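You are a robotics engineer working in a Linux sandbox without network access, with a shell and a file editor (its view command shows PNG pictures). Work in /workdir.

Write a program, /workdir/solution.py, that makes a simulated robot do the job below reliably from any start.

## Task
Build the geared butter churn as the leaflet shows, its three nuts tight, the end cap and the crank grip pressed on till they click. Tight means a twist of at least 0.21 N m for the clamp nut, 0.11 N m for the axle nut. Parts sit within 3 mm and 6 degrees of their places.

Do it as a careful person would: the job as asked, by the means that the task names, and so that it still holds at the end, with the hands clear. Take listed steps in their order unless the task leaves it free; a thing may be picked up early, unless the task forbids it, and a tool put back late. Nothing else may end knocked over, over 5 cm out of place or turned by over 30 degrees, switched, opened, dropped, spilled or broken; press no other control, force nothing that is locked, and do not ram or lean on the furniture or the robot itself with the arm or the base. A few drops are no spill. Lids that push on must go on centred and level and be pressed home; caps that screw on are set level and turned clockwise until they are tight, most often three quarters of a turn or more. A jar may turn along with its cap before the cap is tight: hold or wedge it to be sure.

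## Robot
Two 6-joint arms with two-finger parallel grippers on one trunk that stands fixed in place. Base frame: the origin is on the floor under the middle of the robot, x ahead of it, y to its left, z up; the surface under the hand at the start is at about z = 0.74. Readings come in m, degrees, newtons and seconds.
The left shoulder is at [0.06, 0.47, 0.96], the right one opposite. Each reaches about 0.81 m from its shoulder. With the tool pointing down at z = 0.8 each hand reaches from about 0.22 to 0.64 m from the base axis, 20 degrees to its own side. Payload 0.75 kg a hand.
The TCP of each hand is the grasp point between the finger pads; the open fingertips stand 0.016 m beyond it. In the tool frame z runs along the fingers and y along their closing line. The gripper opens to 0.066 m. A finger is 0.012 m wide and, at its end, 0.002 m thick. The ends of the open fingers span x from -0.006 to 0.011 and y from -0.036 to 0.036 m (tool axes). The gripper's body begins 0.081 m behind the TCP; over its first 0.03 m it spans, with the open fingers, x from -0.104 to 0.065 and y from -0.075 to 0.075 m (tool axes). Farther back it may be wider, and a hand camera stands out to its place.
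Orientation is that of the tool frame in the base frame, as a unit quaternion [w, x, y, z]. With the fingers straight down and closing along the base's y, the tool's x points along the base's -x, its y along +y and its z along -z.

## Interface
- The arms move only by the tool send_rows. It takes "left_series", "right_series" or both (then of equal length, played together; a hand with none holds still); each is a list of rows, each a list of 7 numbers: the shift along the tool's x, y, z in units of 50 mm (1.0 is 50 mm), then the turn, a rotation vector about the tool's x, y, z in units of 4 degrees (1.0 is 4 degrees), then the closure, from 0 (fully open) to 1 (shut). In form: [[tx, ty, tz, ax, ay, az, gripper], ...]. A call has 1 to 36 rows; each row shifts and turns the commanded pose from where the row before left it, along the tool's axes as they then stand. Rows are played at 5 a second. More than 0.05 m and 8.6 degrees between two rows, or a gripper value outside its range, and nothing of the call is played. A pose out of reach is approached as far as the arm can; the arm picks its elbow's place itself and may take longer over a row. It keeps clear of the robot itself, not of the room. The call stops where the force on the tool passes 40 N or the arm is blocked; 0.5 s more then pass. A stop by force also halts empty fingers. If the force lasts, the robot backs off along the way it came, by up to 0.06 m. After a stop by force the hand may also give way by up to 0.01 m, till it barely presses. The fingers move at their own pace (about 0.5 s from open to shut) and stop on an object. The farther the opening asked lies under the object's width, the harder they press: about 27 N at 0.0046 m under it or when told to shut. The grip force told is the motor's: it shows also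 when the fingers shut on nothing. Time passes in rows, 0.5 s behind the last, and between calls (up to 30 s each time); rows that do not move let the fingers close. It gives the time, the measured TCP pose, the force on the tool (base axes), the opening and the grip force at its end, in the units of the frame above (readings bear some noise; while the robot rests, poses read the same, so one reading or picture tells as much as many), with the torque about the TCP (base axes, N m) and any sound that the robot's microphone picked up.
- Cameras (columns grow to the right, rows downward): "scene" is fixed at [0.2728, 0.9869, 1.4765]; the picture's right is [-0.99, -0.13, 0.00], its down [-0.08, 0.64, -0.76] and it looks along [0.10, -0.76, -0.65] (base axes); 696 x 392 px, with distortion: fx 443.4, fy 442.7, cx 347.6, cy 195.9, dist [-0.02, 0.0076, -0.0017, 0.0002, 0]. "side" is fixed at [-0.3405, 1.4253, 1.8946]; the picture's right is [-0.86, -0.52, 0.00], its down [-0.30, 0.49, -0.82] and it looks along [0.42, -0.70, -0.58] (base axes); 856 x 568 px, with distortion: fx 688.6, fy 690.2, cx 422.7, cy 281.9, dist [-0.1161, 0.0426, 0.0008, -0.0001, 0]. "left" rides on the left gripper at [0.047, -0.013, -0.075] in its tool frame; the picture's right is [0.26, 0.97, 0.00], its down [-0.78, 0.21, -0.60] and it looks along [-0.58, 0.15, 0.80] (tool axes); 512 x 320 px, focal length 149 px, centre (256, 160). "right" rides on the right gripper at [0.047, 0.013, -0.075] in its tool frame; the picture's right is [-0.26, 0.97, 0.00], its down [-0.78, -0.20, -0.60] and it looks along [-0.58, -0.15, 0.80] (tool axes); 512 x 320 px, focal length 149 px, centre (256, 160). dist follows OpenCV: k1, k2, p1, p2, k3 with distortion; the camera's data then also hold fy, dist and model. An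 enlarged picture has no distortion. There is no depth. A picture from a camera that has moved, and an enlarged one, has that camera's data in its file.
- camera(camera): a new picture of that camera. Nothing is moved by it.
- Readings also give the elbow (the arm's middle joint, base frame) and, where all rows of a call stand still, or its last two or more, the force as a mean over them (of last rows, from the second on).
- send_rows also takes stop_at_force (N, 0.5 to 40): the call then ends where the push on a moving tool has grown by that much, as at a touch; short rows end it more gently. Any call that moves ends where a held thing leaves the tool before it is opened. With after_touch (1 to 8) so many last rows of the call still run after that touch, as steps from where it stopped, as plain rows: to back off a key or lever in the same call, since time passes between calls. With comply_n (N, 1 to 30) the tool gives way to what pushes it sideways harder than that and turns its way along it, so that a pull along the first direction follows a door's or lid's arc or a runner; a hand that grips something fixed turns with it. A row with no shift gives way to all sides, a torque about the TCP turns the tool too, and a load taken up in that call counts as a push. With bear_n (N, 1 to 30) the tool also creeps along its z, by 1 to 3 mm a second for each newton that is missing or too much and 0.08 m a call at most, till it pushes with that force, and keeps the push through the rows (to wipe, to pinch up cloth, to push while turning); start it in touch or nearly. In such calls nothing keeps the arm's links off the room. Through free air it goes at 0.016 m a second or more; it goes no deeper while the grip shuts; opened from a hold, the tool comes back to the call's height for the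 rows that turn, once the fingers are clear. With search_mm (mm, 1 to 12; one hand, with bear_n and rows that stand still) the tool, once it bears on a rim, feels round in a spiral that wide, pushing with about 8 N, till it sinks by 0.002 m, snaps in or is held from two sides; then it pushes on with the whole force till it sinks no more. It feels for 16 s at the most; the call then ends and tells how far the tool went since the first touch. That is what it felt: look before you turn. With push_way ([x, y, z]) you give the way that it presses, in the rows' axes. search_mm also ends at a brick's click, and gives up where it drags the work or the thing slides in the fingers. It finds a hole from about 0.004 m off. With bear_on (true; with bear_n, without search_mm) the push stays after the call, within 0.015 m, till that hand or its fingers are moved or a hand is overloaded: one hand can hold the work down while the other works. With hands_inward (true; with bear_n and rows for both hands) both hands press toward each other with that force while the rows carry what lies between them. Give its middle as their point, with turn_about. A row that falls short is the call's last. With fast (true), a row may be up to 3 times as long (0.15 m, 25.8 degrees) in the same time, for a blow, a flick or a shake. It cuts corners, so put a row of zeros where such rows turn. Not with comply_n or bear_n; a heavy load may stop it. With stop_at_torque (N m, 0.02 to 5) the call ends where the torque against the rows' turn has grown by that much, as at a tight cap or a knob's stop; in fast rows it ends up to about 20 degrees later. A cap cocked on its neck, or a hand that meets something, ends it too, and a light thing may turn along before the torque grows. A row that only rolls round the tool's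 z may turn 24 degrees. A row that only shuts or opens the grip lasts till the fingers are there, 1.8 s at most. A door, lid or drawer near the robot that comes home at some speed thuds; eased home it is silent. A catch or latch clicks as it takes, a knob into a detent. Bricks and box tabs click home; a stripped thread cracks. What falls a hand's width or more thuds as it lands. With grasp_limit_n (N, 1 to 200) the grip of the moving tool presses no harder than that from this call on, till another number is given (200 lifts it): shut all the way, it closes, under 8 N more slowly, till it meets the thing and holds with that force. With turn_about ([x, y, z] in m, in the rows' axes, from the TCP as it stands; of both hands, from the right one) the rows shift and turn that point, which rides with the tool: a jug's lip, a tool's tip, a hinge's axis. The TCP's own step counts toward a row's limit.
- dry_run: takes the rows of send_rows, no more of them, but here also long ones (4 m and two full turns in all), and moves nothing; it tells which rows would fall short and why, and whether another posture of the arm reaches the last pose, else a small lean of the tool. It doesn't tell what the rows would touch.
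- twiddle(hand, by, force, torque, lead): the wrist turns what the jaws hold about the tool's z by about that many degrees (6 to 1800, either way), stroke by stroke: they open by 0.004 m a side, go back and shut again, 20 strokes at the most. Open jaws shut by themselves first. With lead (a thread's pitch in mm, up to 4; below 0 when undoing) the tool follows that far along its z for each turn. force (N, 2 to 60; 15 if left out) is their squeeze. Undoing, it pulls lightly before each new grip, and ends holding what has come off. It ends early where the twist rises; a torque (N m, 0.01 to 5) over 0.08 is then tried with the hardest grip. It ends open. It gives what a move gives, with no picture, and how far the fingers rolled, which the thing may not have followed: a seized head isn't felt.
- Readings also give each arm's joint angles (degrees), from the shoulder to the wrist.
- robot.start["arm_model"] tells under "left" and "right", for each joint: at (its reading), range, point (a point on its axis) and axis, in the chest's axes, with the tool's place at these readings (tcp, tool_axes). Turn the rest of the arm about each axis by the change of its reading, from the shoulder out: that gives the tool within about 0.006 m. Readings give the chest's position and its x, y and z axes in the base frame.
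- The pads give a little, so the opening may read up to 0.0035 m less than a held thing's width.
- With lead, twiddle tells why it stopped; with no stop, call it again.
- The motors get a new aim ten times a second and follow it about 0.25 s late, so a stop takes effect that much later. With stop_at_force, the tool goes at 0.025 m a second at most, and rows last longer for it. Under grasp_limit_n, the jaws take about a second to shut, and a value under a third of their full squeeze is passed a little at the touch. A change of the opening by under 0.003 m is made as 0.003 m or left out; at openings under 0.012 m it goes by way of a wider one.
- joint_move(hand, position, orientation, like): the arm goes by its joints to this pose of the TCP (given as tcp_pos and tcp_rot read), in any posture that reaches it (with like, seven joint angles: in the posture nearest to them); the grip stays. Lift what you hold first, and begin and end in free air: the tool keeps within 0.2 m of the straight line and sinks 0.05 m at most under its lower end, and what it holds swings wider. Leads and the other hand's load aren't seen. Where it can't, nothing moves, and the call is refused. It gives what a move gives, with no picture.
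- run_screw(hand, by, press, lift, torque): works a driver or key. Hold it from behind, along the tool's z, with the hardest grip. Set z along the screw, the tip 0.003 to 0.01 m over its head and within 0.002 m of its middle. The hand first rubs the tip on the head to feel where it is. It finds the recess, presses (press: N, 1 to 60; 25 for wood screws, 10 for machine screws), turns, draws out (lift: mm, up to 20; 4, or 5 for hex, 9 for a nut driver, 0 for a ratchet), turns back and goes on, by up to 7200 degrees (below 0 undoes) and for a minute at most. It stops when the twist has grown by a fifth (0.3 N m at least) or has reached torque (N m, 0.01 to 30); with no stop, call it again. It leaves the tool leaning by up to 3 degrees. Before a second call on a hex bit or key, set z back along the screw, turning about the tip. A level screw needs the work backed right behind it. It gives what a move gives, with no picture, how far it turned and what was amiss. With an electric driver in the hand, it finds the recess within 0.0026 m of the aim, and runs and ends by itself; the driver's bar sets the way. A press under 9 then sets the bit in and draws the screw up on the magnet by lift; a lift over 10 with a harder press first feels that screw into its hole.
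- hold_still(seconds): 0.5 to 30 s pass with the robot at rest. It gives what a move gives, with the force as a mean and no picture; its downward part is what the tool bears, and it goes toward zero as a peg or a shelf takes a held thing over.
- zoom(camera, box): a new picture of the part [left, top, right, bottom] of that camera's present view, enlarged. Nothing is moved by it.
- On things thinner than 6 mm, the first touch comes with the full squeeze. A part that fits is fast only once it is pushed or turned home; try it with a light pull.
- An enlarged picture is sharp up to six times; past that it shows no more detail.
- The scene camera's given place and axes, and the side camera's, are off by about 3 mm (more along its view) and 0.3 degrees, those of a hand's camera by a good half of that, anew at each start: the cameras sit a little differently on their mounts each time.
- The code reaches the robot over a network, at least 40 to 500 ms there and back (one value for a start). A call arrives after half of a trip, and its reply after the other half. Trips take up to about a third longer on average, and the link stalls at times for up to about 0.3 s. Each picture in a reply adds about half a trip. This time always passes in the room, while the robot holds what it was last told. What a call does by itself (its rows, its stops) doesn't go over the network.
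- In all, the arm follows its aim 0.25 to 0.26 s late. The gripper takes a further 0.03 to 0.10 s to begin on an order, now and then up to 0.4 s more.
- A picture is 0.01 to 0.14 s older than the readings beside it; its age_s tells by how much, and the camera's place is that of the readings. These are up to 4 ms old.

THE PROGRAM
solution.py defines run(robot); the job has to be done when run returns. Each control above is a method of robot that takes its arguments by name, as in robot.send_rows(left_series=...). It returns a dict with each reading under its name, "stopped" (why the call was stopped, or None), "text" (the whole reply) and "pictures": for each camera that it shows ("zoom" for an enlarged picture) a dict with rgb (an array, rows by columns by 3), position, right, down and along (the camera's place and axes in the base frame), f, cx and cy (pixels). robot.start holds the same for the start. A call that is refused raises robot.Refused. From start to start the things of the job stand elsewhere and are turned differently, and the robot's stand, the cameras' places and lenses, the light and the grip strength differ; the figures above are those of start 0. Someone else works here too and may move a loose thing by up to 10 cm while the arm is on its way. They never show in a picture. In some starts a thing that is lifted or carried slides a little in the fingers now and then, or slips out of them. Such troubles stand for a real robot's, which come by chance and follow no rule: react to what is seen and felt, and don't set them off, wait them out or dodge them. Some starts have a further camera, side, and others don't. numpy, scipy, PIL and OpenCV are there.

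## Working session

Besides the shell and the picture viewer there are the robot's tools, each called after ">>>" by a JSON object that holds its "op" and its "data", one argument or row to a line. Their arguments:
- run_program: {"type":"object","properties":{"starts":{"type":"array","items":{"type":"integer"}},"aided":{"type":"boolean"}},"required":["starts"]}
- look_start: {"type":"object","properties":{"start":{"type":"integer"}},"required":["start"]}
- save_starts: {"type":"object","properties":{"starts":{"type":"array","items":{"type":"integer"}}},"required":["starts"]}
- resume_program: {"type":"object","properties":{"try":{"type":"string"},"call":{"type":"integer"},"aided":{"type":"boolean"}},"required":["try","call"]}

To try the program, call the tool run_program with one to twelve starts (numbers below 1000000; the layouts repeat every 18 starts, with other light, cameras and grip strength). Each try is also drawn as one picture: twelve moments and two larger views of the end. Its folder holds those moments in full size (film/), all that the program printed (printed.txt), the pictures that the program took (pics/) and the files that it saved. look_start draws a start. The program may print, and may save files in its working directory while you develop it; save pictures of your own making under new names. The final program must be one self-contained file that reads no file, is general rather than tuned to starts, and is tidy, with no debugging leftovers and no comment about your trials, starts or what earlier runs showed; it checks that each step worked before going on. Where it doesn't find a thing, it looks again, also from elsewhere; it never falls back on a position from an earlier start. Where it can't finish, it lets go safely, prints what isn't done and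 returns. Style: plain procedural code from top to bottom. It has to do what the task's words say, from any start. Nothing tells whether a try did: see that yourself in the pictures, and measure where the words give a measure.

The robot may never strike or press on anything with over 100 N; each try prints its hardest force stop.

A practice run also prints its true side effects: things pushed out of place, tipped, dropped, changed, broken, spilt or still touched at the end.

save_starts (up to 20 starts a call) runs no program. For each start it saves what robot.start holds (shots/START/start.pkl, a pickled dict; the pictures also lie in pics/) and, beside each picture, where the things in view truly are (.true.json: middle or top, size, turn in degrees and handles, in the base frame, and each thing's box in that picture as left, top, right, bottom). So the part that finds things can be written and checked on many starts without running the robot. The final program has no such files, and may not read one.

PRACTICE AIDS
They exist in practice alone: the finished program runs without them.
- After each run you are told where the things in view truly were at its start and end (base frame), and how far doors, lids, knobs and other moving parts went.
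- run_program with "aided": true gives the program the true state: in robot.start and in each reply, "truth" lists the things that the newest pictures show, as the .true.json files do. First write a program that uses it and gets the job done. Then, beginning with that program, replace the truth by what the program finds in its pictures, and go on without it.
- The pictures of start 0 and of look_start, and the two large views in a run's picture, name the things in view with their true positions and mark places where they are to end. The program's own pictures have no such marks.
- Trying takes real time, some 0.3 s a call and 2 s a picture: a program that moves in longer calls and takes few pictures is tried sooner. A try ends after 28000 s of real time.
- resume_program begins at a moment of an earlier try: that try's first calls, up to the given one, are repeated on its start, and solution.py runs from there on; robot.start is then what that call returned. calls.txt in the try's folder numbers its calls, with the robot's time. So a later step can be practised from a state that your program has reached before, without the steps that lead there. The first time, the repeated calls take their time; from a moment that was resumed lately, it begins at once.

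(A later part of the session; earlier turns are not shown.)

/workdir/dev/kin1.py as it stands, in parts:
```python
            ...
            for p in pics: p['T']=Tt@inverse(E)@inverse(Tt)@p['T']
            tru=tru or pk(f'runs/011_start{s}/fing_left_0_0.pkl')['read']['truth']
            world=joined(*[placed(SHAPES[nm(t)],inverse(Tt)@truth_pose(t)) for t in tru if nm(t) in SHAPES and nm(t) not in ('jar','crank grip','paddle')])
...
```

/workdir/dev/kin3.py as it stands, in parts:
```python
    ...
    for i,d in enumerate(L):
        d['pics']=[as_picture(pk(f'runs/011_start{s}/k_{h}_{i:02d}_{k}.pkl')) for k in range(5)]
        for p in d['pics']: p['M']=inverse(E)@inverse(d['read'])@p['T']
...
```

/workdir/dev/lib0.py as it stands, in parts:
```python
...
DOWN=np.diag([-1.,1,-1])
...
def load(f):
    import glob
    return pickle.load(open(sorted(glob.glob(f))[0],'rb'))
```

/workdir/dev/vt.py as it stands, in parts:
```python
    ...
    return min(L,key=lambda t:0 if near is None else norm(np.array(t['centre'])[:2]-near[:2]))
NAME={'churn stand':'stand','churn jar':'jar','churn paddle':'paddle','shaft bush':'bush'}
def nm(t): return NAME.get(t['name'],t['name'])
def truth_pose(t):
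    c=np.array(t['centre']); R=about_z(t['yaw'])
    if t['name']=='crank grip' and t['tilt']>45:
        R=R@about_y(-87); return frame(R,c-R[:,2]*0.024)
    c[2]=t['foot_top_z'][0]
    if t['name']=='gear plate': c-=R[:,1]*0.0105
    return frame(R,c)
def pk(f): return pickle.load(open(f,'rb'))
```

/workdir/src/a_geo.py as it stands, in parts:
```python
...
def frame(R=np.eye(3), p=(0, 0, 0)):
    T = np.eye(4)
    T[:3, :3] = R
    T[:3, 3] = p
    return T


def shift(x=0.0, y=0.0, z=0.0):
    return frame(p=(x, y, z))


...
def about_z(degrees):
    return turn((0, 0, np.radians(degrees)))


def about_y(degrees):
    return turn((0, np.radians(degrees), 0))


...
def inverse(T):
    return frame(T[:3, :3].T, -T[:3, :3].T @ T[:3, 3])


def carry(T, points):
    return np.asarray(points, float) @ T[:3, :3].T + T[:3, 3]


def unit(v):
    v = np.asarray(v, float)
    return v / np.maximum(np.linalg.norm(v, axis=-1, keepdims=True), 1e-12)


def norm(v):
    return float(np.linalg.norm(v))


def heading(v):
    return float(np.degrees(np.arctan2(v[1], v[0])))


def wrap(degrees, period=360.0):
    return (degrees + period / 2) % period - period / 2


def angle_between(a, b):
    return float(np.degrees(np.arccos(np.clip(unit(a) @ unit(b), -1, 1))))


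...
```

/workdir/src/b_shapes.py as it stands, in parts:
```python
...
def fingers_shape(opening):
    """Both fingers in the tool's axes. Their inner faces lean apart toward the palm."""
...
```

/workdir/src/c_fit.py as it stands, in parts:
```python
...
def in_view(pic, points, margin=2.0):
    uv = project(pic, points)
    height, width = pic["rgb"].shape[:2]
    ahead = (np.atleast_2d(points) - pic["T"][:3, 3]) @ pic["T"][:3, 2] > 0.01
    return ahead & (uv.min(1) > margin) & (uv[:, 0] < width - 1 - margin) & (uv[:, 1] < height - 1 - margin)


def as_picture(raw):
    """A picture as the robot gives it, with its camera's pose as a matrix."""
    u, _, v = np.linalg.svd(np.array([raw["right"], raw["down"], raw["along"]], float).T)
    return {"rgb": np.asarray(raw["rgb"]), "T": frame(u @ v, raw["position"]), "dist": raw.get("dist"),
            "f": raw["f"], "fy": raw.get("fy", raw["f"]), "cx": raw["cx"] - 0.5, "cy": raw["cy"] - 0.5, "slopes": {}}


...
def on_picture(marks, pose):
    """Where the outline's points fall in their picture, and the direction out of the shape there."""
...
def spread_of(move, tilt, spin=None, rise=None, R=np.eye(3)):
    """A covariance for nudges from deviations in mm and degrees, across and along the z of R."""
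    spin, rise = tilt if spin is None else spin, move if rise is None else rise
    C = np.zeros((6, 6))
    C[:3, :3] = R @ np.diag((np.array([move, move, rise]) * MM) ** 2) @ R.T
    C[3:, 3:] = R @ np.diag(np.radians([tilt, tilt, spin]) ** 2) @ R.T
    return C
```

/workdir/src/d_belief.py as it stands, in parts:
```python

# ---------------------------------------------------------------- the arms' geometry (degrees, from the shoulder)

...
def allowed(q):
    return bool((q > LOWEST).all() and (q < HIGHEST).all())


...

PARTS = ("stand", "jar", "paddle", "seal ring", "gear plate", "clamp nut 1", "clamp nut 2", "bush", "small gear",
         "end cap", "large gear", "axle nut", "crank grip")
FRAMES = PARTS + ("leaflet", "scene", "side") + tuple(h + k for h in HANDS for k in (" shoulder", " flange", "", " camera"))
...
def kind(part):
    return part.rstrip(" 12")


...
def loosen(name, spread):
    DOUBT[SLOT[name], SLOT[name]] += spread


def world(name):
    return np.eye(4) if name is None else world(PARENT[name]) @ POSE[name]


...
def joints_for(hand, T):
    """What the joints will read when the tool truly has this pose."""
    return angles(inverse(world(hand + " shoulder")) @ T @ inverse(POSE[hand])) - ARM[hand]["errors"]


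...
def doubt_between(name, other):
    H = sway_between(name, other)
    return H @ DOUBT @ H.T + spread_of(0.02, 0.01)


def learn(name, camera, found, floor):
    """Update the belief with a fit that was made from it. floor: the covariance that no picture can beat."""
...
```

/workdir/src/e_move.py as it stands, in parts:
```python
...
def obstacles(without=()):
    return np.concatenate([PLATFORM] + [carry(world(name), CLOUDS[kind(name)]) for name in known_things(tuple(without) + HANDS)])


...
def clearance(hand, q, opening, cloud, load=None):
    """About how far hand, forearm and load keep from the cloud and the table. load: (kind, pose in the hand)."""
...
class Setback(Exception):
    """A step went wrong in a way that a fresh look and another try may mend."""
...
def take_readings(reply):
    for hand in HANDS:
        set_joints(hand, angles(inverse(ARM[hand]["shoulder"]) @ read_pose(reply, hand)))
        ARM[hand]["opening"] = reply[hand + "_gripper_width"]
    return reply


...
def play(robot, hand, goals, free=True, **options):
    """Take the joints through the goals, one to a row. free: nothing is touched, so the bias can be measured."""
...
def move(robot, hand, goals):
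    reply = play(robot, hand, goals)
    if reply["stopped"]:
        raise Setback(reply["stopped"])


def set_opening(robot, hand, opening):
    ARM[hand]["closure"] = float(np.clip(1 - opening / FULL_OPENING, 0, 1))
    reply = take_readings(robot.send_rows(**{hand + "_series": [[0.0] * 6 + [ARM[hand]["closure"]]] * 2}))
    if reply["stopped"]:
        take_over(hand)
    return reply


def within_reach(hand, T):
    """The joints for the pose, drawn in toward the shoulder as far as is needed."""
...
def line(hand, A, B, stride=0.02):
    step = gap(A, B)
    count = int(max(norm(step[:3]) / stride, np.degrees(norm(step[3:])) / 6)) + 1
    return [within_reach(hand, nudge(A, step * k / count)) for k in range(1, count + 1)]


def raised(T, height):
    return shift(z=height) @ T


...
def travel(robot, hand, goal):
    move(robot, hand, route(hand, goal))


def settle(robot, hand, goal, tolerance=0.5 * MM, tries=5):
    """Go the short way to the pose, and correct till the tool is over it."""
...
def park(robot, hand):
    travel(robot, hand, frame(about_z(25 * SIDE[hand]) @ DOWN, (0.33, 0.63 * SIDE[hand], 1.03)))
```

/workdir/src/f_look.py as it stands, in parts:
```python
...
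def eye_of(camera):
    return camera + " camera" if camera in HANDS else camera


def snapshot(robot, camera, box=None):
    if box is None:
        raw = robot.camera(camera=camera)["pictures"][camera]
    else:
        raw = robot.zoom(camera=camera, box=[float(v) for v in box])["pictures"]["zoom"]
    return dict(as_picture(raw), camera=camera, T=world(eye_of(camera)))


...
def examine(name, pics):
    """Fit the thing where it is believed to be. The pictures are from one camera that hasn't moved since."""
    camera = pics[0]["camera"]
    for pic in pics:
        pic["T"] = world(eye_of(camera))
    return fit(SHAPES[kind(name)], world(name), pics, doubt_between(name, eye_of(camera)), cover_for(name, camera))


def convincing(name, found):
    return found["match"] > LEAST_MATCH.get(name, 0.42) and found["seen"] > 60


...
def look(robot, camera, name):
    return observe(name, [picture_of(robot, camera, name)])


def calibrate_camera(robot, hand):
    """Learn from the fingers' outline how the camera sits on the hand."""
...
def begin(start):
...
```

```bash
cd /workdir; cat >> dev/vt.py <<'EOF'
U6=np.array([1e3,1e3,1e3,57.3,57.3,57.3])
def truth_poses(truth):
    out={}; k=0
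    for t in truth:
        n=nm(t)
        if n=='clamp nut': k+=1; n+=' %d'%k
        if n in PARTS: out[n]=truth_pose(t)
    return out
EOF
cat > dev/t_ekf.py <<'EOF'
from vt import *
for s in (3,6):
    f0=pk(f'runs/011_start{s}/fing_left_0_0.pkl'); st=pk(f'shots/{s}/start.pkl'); begin(st); h='left'; rng=np.random.default_rng(0)
    TR=truth_poses(f0['read']['truth'])
    for n,T in TR.items():
        put(n,None,shift(*rng.normal(size=2)*0.002)@T,spread_of(3,0.05 if n!='crank grip' else 2,1.5,0.1 if n!='crank grip' else 1))
    for g in (0.6,0):
        raws=[pk(f'runs/011_start{s}/fing_{h}_{g}_{k}.pkl') for k in (1,0)]; take_readings(raws[0]['read'])
        pics=[dict(as_picture(r),camera=h,T=world(eye_of(h))) for r in raws]
        found=fit(fingers_shape(ARM[h]['opening']),world(h),pics,doubt_between(h,eye_of(h))); learn(h,eye_of(h),found,spread_of(0.15,0.3)); print('fingers %.2f'%found['match'],(POSE[h+' camera'][:3,3]*1e3).round(2))
    for i in range(14):
        raws=[pk(f'runs/011_start{s}/k_{h}_{i:02d}_{k}.pkl') for k in range(5)]; take_readings(raws[0]['read']); pics=[dict(as_picture(r),camera=h) for r in raws]; line_=[]; T0=world(h); t0=time.time()
        for n in ('stand','gear plate','seal ring','paddle','large gear','clamp nut 1','clamp nut 2','bush','axle nut'):
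            for p in pics: p['T']=world(eye_of(h))
            c=carry(world(n),CLOUDS[kind(n)]); sh=[in_view(p,c).mean() for p in pics]; k=int(np.argmax(sh[1:]))+1
            if sh[k]<0.7: k=0
            if sh[k]<0.7: continue
            found=examine(n,[pics[k]]); ok=convincing(n,found) and found['seen']>200
            if ok: learn(n,eye_of(h),found,FLOOR)
            line_.append('%s%s:%d/%d'%('' if ok else '!',n[:5],100*found['match'],(found['match']-found['worth'])/0.004))
        print(i,(gap(T0,world(h))*U6).round(1),' '.join(line_),'%.1fs'%(time.time()-t0))
    print(ARM[h]['errors'].round(2),(POSE[h+' shoulder'][:3,3]*1e3).round(1)); print({n:(gap(TR[n],world(n))*U6)[:2].round(1).tolist() for n in TR})
EOF
OMP_NUM_THREADS=1 python3 dev/t_ekf.py
```

```text
fingers 0.86 [ 47.93 -12.16 -77.17]
fingers 0.85 [ 47.8  -12.31 -76.86]
0 [ 1.8 -0.3  0.2  2.5 -3.1 -3.9] stand:70/3 gear :63/0 seal :85/10 !large:33/2 !clamp:0/250 !clamp:74/0 bush:72/1 !axle :0/250 0.4s
1 [-1.2 -1.8 -1.  -0.3  0.1 -0.1] stand:72/4 gear :71/7 !large:29/1 clamp:78/1 axle :74/0 0.3s
2 [ 0.2 -0.1  0.8  0.  -0.3  0.3] stand:67/0 gear :70/3 seal :75/5 !large:0/250 !clamp:0/250 !clamp:15/0 !bush:0/250 !axle :48/1 0.3s
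3 [-1.4 -0.9 -1.6 -0.1  0.  -0.3] stand:73/4 gear :69/1 !large:35/3 clamp:60/0 !clamp:73/0 axle :76/1 0.3s
4 [ 0.7 -0.5 -1.2  0.2 -0.  -0.3] stand:73/3 !gear :66/1 !seal :0/250 !large:0/250 !clamp:17/0 !clamp:20/0 !bush:50/2 !axle :23/0 0.2s
5 [ 0.3  0.1  1.4 -0.   0.2 -0.3] stand:71/2 gear :63/1 seal :89/2 !large:21/2 clamp:44/0 !clamp:44/0 !bush:0/250 !axle :49/0 0.3s
6 [-0.8  0.3 -0.2  0.1 -0.   0.2] stand:76/0 gear :63/1 seal :79/5 !large:24/5 !clamp:39/0 !clamp:21/0 !bush:0/250 !axle :35/0 0.4s
7 [ 0.6 -0.2 -0.   0.1  0.1  0.1] stand:75/1 gear :64/0 !large:26/3 !clamp:0/250 !clamp:19/0 bush:71/1 !axle :0/250 0.3s
8 [-0.   0.2  0.3  0.1  0.   0.1] stand:71/0 gear :68/1 seal :79/2 !large:29/4 !clamp:49/0 !clamp:20/0 !bush:0/250 !axle :38/0 0.3s
9 [-1.5 -1.8  0.4  0.1  0.4 -0.2] stand:74/2 gear :61/27 seal :58/3 clamp:43/0 !clamp:17/0 !bush:15/0 !axle :31/0 0.3s
10 [-0.6 -1.1 -0.2  0.1  0.   0.3] stand:78/0 !gear :69/0 paddl:73/2 !large:0/250 clamp:61/1 clamp:73/0 axle :77/1 0.2s
11 [ 0.3  0.7 -0.5 -0.1  0.   0. ] stand:76/2 gear :71/1 !large:0/250 clamp:68/0 clamp:66/0 axle :75/1 0.2s
12 [-0.4  0.3 -0.   0.  -0.   0.1] stand:75/0 gear :66/0 seal :81/1 !large:21/4 !clamp:0/250 !clamp:27/0 !bush:0/250 !axle :0/250 0.3s
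13 [ 0.2 -1.4 -0.7 -0.1  0.  -0.1] gear :69/4 !large:36/3 0.2s
[-1.13 -0.   -0.98  3.13 -1.91  1.49] [ 49.7 468.2 956.4]
{'stand': [-0.2, -0.2], 'jar': [1.3, 0.2], 'paddle': [1.0, 1.1], 'seal ring': [0.4, 1.5], 'gear plate': [0.8, -0.4], 'bush': [0.6, 1.7], 'small gear': [-4.7, -0.4], 'large gear': [-2.5, -1.5], 'clamp nut 1': [-0.4, -0.1], 'clamp nut 2': [-1.3, -0.1], 'axle nut': [-0.8, 0.8], 'end cap': [-1.3, 0.7], 'crank grip': [1.8, 0.2]}
fingers 0.80 [ 50.5  -12.59 -78.65]
fingers 0.84 [ 50.59 -12.75 -78.8 ]
0 [ 1.1 -1.2  2.4 -3.9 -1.   5.9] stand:70/3 !gear :0/250 seal :81/0 paddl:66/6 !large:0/250 !clamp:58/0 !clamp:0/250 !bush:57/0 !axle :0/250 0.4s
1 [-2.8 -0.2  1.3 -0.2  0.  -0.3] stand:64/2 gear :56/2 !large:0/250 !clamp:58/0 clamp:74/1 !bush:0/250 !axle :0/250 0.2s
2 [ 0.2 -1.1 -0.7  0.   0.   0.1] stand:62/0 gear :52/0 !large:0/250 !clamp:52/0 !clamp:48/0 !bush:63/0 !axle :0/250 0.2s
3 [-0.9  0.2 -0.2 -0.   0.  -0.2] stand:64/1 gear :57/1 seal :70/2 !large:0/250 !clamp:63/0 !clamp:83/0 !bush:61/0 !axle :0/250 0.3s
4 [-1.3  0.9 -1.4 -0.1  0.   0.4] stand:65/2 gear :48/1 seal :75/7 !large:21/1 !clamp:48/0 !clamp:34/0 !bush:65/0 !axle :52/0 0.4s
5 [-1.  -0.7  1.3  0.2  0.1 -0.4] stand:66/3 gear :55/0 seal :76/3 paddl:67/4 !large:24/1 !clamp:51/0 !clamp:44/0 !bush:54/1 !axle :57/3 0.4s
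6 [ 0.1 -0.  -0.1  0.  -0.1  0.3] stand:63/2 gear :48/0 seal :81/1 !large:21/0 !clamp:51/0 !clamp:0/250 !bush:54/1 !axle :0/250 0.4s
7 [ 1.1 -0.8 -1.3 -0.1  0.2 -0.1] stand:68/2 gear :58/11 !seal :0/250 !paddl:0/250 !clamp:0/250 clamp:52/3 bush:64/0 0.2s
8 [ 0.2  0.3  0.1 -0.   0.1  0.2] stand:61/0 gear :51/0 !large:0/250 !clamp:55/0 !clamp:0/250 !bush:35/1 !axle :0/250 0.2s
9 [-0.6 -0.5  0.   0.2  0.  -0.2] stand:67/2 !gear :0/250 seal :79/1 paddl:67/2 !large:0/250 !clamp:54/1 !clamp:0/250 !bush:24/0 !axle :0/250 0.3s
10 [ 0.7 -0.5  0.2 -0.1  0.3 -0.2] stand:66/1 gear :73/1 !seal :0/250 !paddl:0/250 large:57/2 !clamp:59/0 clamp:71/4 !bush:48/0 0.3s
11 [0.5 0.2 0.  0.  0.  0. ] stand:69/1 gear :51/0 !large:10/0 !clamp:54/0 !clamp:35/2 !bush:30/1 !axle :62/2 0.2s
12 [-0.2 -0.1  0.1 -0.1 -0.   0. ] stand:64/0 !gear :41/0 seal :77/0 !large:11/0 !clamp:49/0 !clamp:0/250 !bush:19/0 !axle :39/0 0.2s
13 [ 0.1 -0.2 -0.2 -0.   0.   0.1] stand:70/0 gear :55/0 !large:9/0 !clamp:54/0 !clamp:30/0 !bush:40/2 !axle :60/0 0.2s
[ 0.92  0.04 -0.72 -3.71 -1.39 -3.64] [ 53.  475.3 960.6]
{'stand': [0.1, -1.0], 'jar': [1.3, 0.2], 'paddle': [1.4, 2.5], 'seal ring': [0.8, 2.1], 'gear plate': [2.8, -3.5], 'bush': [-1.3, -1.3], 'small gear': [-4.7, -0.4], 'large gear': [-3.5, 0.3], 'clamp nut 1': [-1.1, -0.6], 'clamp nut 2': [-1.8, 0.7], 'axle nut': [-0.3, 2.7], 'end cap': [-1.3, 0.7], 'crank grip': [1.8, 0.2]}
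```

```bash
cd /workdir; cat > src/g_plan.py <<'EOF'


# ---------------------------------------------------------------- choosing holds

# For each kind: how high the fingertips go on it and how wide it is there (mm), and the turns of the hand that suit it.
ANY_TURN = range(0, 360, 15)
HOLDS = {
    "stand": (85, 8, (75, 90, 105, 255, 270, 285)),
    "jar": (88, 3.3, ANY_TURN),
    "paddle": (112, 8, ANY_TURN),
    "seal ring": (5, 9.6, ANY_TURN),
    "gear plate": (8, 22, (0, 15, 30, 150, 165, 180, 195, 210, 330, 345)),
    "clamp nut": (4.5, 27.4, ANY_TURN),
    "bush": (7.5, 23.8, ANY_TURN),
    "small gear": (10, 18, ANY_TURN),
    "end cap": (3.5, 15.7, ANY_TURN),
    "large gear": (14, 22, (45, 60, 75, 90, 105, 120, 135, 225, 240, 255, 270, 285, 300, 315)),
    "axle nut": (4.5, 24.6, ANY_TURN),
    "crank grip": (30, 23, ANY_TURN),
}
TILTS = (0, 10, 20, 30, 38, 46, -10, -20, -30)
HOVER = 0.045


def open_for(part):
    return min(HOLDS[kind(part)][1] + 18, 66) * MM


def tool_on(point, yaw, tilt, forward=2.5):
    """The tool's pose with the point between the fingertips, leaning about their closing line."""
    R = about_z(yaw) @ about_y(-tilt) @ DOWN
    lift = 4 * np.cos(np.radians(tilt)) + 5 * abs(np.sin(np.radians(tilt)))
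    return frame(R, np.array(point) + UP * lift * MM - R @ (forward * MM, 0, 12 * MM))


def upright_holds(name):
    """Each hold on an upright part as (cost, lean, pose of the tool in the part's axes)."""
    tip, _, yaws = HOLDS[name]
    holds = []
    for yaw in yaws:
        wall = {"jar": 48.35, "seal ring": 47.2}.get(name)
        spots = [about_z(yaw)[:2, 1] * wall * side for side in (1, -1)] if wall else \
            {"stand": [(ROD, 0), (-ROD, 0)], "gear plate": [(0, AXLE)]}.get(name, [(0, 0)])
        askew = abs(wrap(yaw - 90 * (name == "stand"), 180)) / 40 if name in ("stand", "gear plate") else 0
        holds += [(abs(tilt) / 25 + 0.4 * (tilt < 0) + askew, tilt,
                   tool_on(np.r_[spot, tip] * MM, yaw, tilt, 0.6 if "nut" in name and not tilt else 2.5))
                  for spot in spots for tilt in TILTS]
    return holds


UPRIGHT_HOLDS = {name: upright_holds(name) for name in HOLDS}


def strain(q):
    """How awkward a posture is; infinite if the arm can't take it."""
    return abs(q[5]) / 150 + abs(q[3]) / 90 + max(55 - q[2], 0) / 25 + max(q[4] - 105, 0) / 25 if allowed(q) else np.inf


def tightness(hand, tool, opening, cloud):
    """How close the hand comes to things on its way down to the pose; infinite if too close."""
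    room = min(clearance(hand, within_reach(hand, raised(tool, h)), opening, cloud) for h in (0, 0.025, 0.06))
    return max(0.018 - room, 0) / 0.007 if room > 0.005 else np.inf


def cheapest(options, further, limit=np.inf):
    """The option, a tuple that begins with its cost, that is cheapest once the dearer test is added."""
    best = None
    for option in sorted(options, key=lambda o: o[0]):
        if option[0] >= limit:
            break
        cost = option[0] + further(option)
        if cost < limit:
            best, limit = (cost,) + option[1:], cost
    return best
EOF
cat > src/h_handle.py <<'EOF'


# ---------------------------------------------------------------- taking and setting down

ON_TABLE = spread_of(2, 0.05, 3, 0.1)


def take(robot, hand, part, hold):
    """Pick the part up with the tool at this pose in its axes."""
    set_opening(robot, hand, FULL_OPENING if RADIUS[kind(part)] < 0.04 else 0.045)
    travel(robot, hand, raised(world(part) @ hold, HOVER))
    if not look(robot, hand, part):
        raise Setback(f"the {part} isn't where it was")
    set_opening(robot, hand, open_for(part))
    for height in (0.02, 0.008, 0):
        settle(robot, hand, raised(world(part) @ hold, height), 1.0 * MM, 2)
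    set_opening(robot, hand, 0)
    put(part, hand, inverse(world(hand)) @ world(part), spread_of(1.5, 2))
    move(robot, hand, line(hand, world(hand), raised(world(hand), 0.025), 0.006))
    look(robot, hand, part)
EOF
cat > dev/build.py <<'EOF'
import glob,sys
src=''.join(open(f).read() for f in sorted(glob.glob('/workdir/src/[a-z]*_*.py')))
if len(sys.argv)>1: src+='\n\n'+open('/workdir/dev/harness.py').read()+'\n'+open(sys.argv[1]).read()
compile(src,'solution.py','exec'); open('/workdir/solution.py','w').write(src); print(len(src.splitlines()),'lines')
EOF
cat > dev/harness.py <<'EOF'
import pickle, os, sys, traceback
from PIL import Image as _I
np.set_printoptions(suppress=True,linewidth=220,precision=2)
U6=np.array([1e3,1e3,1e3,57.3,57.3,57.3]); _N={'churn stand':'stand','churn jar':'jar','churn paddle':'paddle','shaft bush':'bush'}
DEV={'calls':0,'pic':0,'truth':{},'t0':time.time(),'clock':0,'verbose':1}
def truth_poses(truth):
    out={}; k=0
    for t in truth or []:
        n=_N.get(t['name'],t['name'])
        if n=='clamp nut': k+=1; n+=' %d'%k
        c=np.array(t['centre']); R=about_z(t['yaw'])
        if n=='crank grip' and t['tilt']>45: R=R@about_y(-87); c=c-R[:,2]*0.024
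        else: c[2]=t['foot_top_z'][0]
        if n=='gear plate': c-=R[:,1]*0.009
        out[n]=frame(R,c)
    return out
def log(*a): print('[%d %.0fs]'%(DEV['calls'],DEV['clock']),*a,flush=True)
class Rec:
    def __init__(s,r): s.r=r; s.start=r.start; s.Refused=r.Refused; DEV['truth']=r.start.get('truth')
    def __getattr__(s,k):
        f=getattr(s.r,k)
        def g(**kw):
            r=f(**kw); DEV['calls']+=1; DEV['clock']=r.get('clock',DEV['clock']); DEV['last']=r
            if r.get('truth'): DEV['truth']=r['truth']
            odd={a:b for a,b in r.items() if not a.startswith(('left','right','chest')) and a not in('clock','text','pictures','truth') and b}
            if odd: log(k,odd)
            return r
        return g
def show(name,pics,found):
    DEV['pic']+=1; p=pics[0]; im=np.clip(p['rgb']*1.25,0,255).astype(np.uint8)
    for m in found['views'][:1]:
        uv,_=on_picture(m,found['pose'])
        for (u,v),w in zip(np.round(uv).astype(int),m['weight']):
            if 0<=v<im.shape[0] and 0<=u<im.shape[1]: im[v,u]=(0,255,255) if w>0.6 else (255,0,255)
    s='%d %s %.2f'%(DEV['pic'],name,found['match']); cv2.putText(im,s,(3,14),0,0.5,(0,0,0),3); cv2.putText(im,s,(3,14),0,0.5,(255,255,255),1)
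    _I.fromarray(im).save('o%03d.jpg'%DEV['pic'],quality=92)
    if DEV.get('keep'): pickle.dump(dict(name=name,pics=[{k:v for k,v in q.items() if k!='slopes'} for q in pics],state=state(),pose=found['pose']),open('o%03d.pkl'%DEV['pic'],'wb'))
def state(): return pickle.loads(pickle.dumps(dict(PARENT=PARENT,POSE=POSE,ARM=ARM,DOUBT=DOUBT.astype(np.float64))))
def restore(s):
    for k in ('PARENT','POSE','ARM'): globals()[k].clear(); globals()[k].update(s[k])
    DOUBT[:]=s['DOUBT']
def checkpoint(tag):
    s=state(); s['calls']=DEV['calls']; s['LENS']={k:dict(v,slopes={}) for k,v in LENS.items()}; pickle.dump(s,open('cp_%s.pkl'%tag,'wb')); log('CHECKPOINT',tag)
def resume(f):
    s=pickle.load(open(f,'rb')); restore(s); LENS.update(s['LENS']); DEV['calls']=s['calls']
_examine=examine
def examine(name,pics):
    T=world(name); f=_examine(name,pics); show(name,pics,f)
    if DEV['verbose']: log(' o%d'%DEV['pic'],pics[0]['camera'],name,'m%.2f'%f['match'],'n%d'%f['seen'],'z%.1f'%(pics[0]['f']/LENS[pics[0]['camera']]['f']),'d',(gap(T,f['pose'])*U6).round(1),'s%.0f'%((f['match']-f['worth'])/0.004))
    return f
def priors(robot):
    rng=np.random.default_rng(0)
    for n,T in truth_poses(robot.start['truth']).items():
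        if n in PARTS: put(n,None,shift(*rng.normal(size=2)*0.002)@T,spread_of(3,0.05 if n!='crank grip' else 2,2,0.1 if n!='crank grip' else 1))
def tell(*names):
    for t in DEV['truth'] or []:
        n=_N.get(t['name'],t['name'])
        if n in names: log('  truth',n,t['centre'],'yaw',t['yaw'],'tilt',t['tilt'],t['foot_top_z'])
def force(hand):
    r=DEV['last']; return 'F%s T%s w%.1f g%.0f'%(r[hand+'_ft_force'],r[hand+'_torque'],r[hand+'_gripper_width']*1e3,r[hand+'_gripper_force'])
EOF
cat > dev/x1.py <<'EOF'
def run(robot):
    robot=Rec(robot); begin(robot.start); priors(robot); DEV['keep']=1; hand='left'
    park(robot,'right')
    c=world('stand')[:3,3]; S=ARM[hand]['shoulder'][:3,3]; az=heading(c-S); p=S+unit((c-S)*(1,1,0))*min(norm((c-S)[:2])-0.04,0.52); p[2]=1.03
    travel(robot,hand,frame(about_z(az)@about_y(-25)@DOWN,p)); calibrate_camera(robot,hand); log(POSE['left camera'][:3,3]*1e3)
    for n in ('stand','stand','seal ring','gear plate','jar'): look(robot,hand,n)
    cloud=obstacles(['stand']); T=world('stand')
    best=cheapest([(c+strain(joints_for(hand,T@G)),t,G) for c,t,G in UPRIGHT_HOLDS['stand']],lambda o:tightness(hand,T@o[2],open_for('stand'),cloud))
    log(best[:2],joints_for(hand,T@best[2])); G=best[2]
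    checkpoint('before')
    take(robot,hand,'stand',G); log(force(hand)); tell('stand'); log('in hand',(gap(inverse(G),POSE['stand'])*U6),'world',world('stand')[:3,3],angle_between(world('stand')[:3,2],UP))
    for k in range(2):
        T1=frame(T[:3,:3],world('stand')[:3,3]*(1,1,0)+(0,0,0.775)); settle(robot,hand,T1@inverse(POSE['stand']),0.002,2); loosen('stand',spread_of(3,3)); look(robot,hand,'stand')
        log(force(hand)); tell('stand'); log('in hand',(gap(inverse(G),POSE['stand'])*U6),'world',world('stand')[:3,3],angle_between(world('stand')[:3,2],UP))
    T1=shift(-0.07,0.06,0)@T1; travel(robot,hand,T1@inverse(POSE['stand'])); loosen('stand',spread_of(3,3)); look(robot,hand,'stand')
    log(force(hand)); tell('stand'); log('in hand',(gap(inverse(G),POSE['stand'])*U6),'world',world('stand')[:3,3],angle_between(world('stand')[:3,2],UP))
    T1[2,3]=0.738; play(robot,hand,line(hand,world(hand),T1@inverse(POSE['stand']),0.005),False); log(force(hand))
    set_opening(robot,hand,0.03); put('stand',None,T1,spread_of(4,0.05,4,2)); move(robot,hand,line(hand,world(hand),raised(world(hand),0.1))); look(robot,hand,'stand'); tell('stand')
EOF
python3 dev/build.py dev/x1.py
```

```text
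1072 lines
```

>>> {"op": "run_program", "data": {
  "starts": [14],
  "aided": true
}}

```text
start 14: the program crashed; ended at 29 s after 26 calls; force stops 0; side effects: churn stand is still touched; picture: runs/012_start14/film.png
truly, at the start (base frame, m): churn stand middle [0.595, 0.05, 0.814], turned 76.0 degrees; churn jar middle [0.572, 0.491, 0.795], turned 177.0 degrees; churn paddle middle [0.404, 0.558, 0.816], turned 47.0 degrees; seal ring middle [0.423, 0.342, 0.746], turned -130.0 degrees; gear plate middle [0.577, -0.157, 0.771], turned -92.0 degrees; shaft bush middle [0.66, 0.376, 0.748], turned -129.0 degrees; small gear middle [0.385, 0.112, 0.749], turned -106.0 degrees; large gear middle [0.449, -0.357, 0.754], turned 87.0 degrees; clamp nut middle [0.43, -0.007, 0.748], turned -25.0 degrees; clamp nut middle [0.417, -0.082, 0.748], turned 136.0 degrees; axle nut middle [0.443, -0.152, 0.748], turned 87.0 degrees; end cap middle [0.355, 0.198, 0.747], turned -125.0 degrees; crank grip middle [0.353, -0.182, 0.751], turned -174.0 degrees
truly, at the end (base frame, m): churn stand middle [0.591, 0.054, 0.814], turned 79.0 degrees; churn jar middle [0.572, 0.491, 0.795], turned 177.0 degrees; churn paddle middle [0.404, 0.558, 0.816], turned 47.0 degrees; seal ring middle [0.423, 0.342, 0.746], turned -130.0 degrees; gear plate middle [0.577, -0.157, 0.771], turned -92.0 degrees; shaft bush middle [0.66, 0.376, 0.748], turned -129.0 degrees; small gear middle [0.385, 0.112, 0.749], turned -106.0 degrees; large gear middle [0.449, -0.357, 0.754], turned 87.0 degrees; clamp nut middle [0.43, -0.007, 0.748], turned -25.0 degrees; clamp nut middle [0.417, -0.082, 0.748], turned 136.0 degrees; axle nut middle [0.443, -0.152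, 0.748], turned 87.0 degrees; end cap middle [0.355, 0.198, 0.747], turned -125.0 degrees; crank grip middle [0.353, -0.182, 0.751], turned -174.0 degrees; leaflet middle [0.803, -0.176, 0.873], turned -94.0 degrees
[8 11s] [ 47.22 -11.71 -78.9 ]
[9 11s]  o1 left stand m0.77 n1919 z2.1 d [ 2.7  6.7 -0.5  0.8 -0.2  1.8] s1
[10 11s]  o2 left stand m0.75 n3289 z3.6 d [-0.2  0.1  0.1  0.   0.1 -0. ] s0
[11 11s]  o3 left seal ring m0.00 n0 z4.3 d [0. 0. 0. 0. 0. 0.] s250
[12 11s]  o4 left gear plate m0.72 n1003 z5.4 d [ 7.5 -2.5  0.8 -0.2  0.1  0.5] s5
[13 11s]  o5 left jar m0.00 n0 z6.0 d [0. 0. 0. 0. 0. 0.] s250
[13 11s] (np.float64(1.6013520133699162), 30) [-36.23  50.78  56.03  16.72  46.56 -32.34]
[13 11s] CHECKPOINT before
[16 17s]  o6 left stand m0.69 n1905 z1.5 d [-0.4 -1.9  1.1 -0.1 -0.1 -0.1] s1
[26 29s]  o7 left stand m0.65 n2599 z1.3 d [ 7.1 -2.3  0.4 -0.8 -2.7  2.9] s27
Traceback (most recent call last):
  File "solution.py", line 1065, in run
    take(robot,hand,'stand',G); log(force(hand)); tell('stand'); log('in hand',(gap(inverse(G),POSE['stand'])*U6),'world',world('stand')[:3,3],angle_between(world('stand')[:3,2],UP))
                                    ~~~~~^^^^^^
  File "solution.py", line 1053, in force
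    r=DEV['last']; return 'F%s T%s w%.1f g%.0f'%(r[hand+'_ft_force'],r[hand+'_torque'],r[hand+'_gripper_width']*1e3,r[hand+'_gripper_force'])
                                                 ~^^^^^^^^^^^^^^^^^^
KeyError: 'left_ft_force'
```

```bash
cd /workdir; ls; wc -l src/*.py dev/*.py
```

```text
dev
pics
runs
shots
solution.py
src
start0
   90 src/a_geo.py
  147 src/b_shapes.py
  236 src/c_fit.py
  136 src/d_belief.py
  189 src/e_move.py
   99 src/f_look.py
   74 src/g_plan.py
   20 src/h_handle.py
    4 dev/build.py
   60 dev/harness.py
   36 dev/kin1.py
   30 dev/kin2.py
   32 dev/kin3.py
   23 dev/kin4.py
   23 dev/layouts.py
  125 dev/lib0.py
   14 dev/plot.py
  119 dev/shapefit.py
   22 dev/t_ekf.py
   12 dev/t_fit.py
   39 dev/vt.py
   18 dev/x1.py
 1548 total
```

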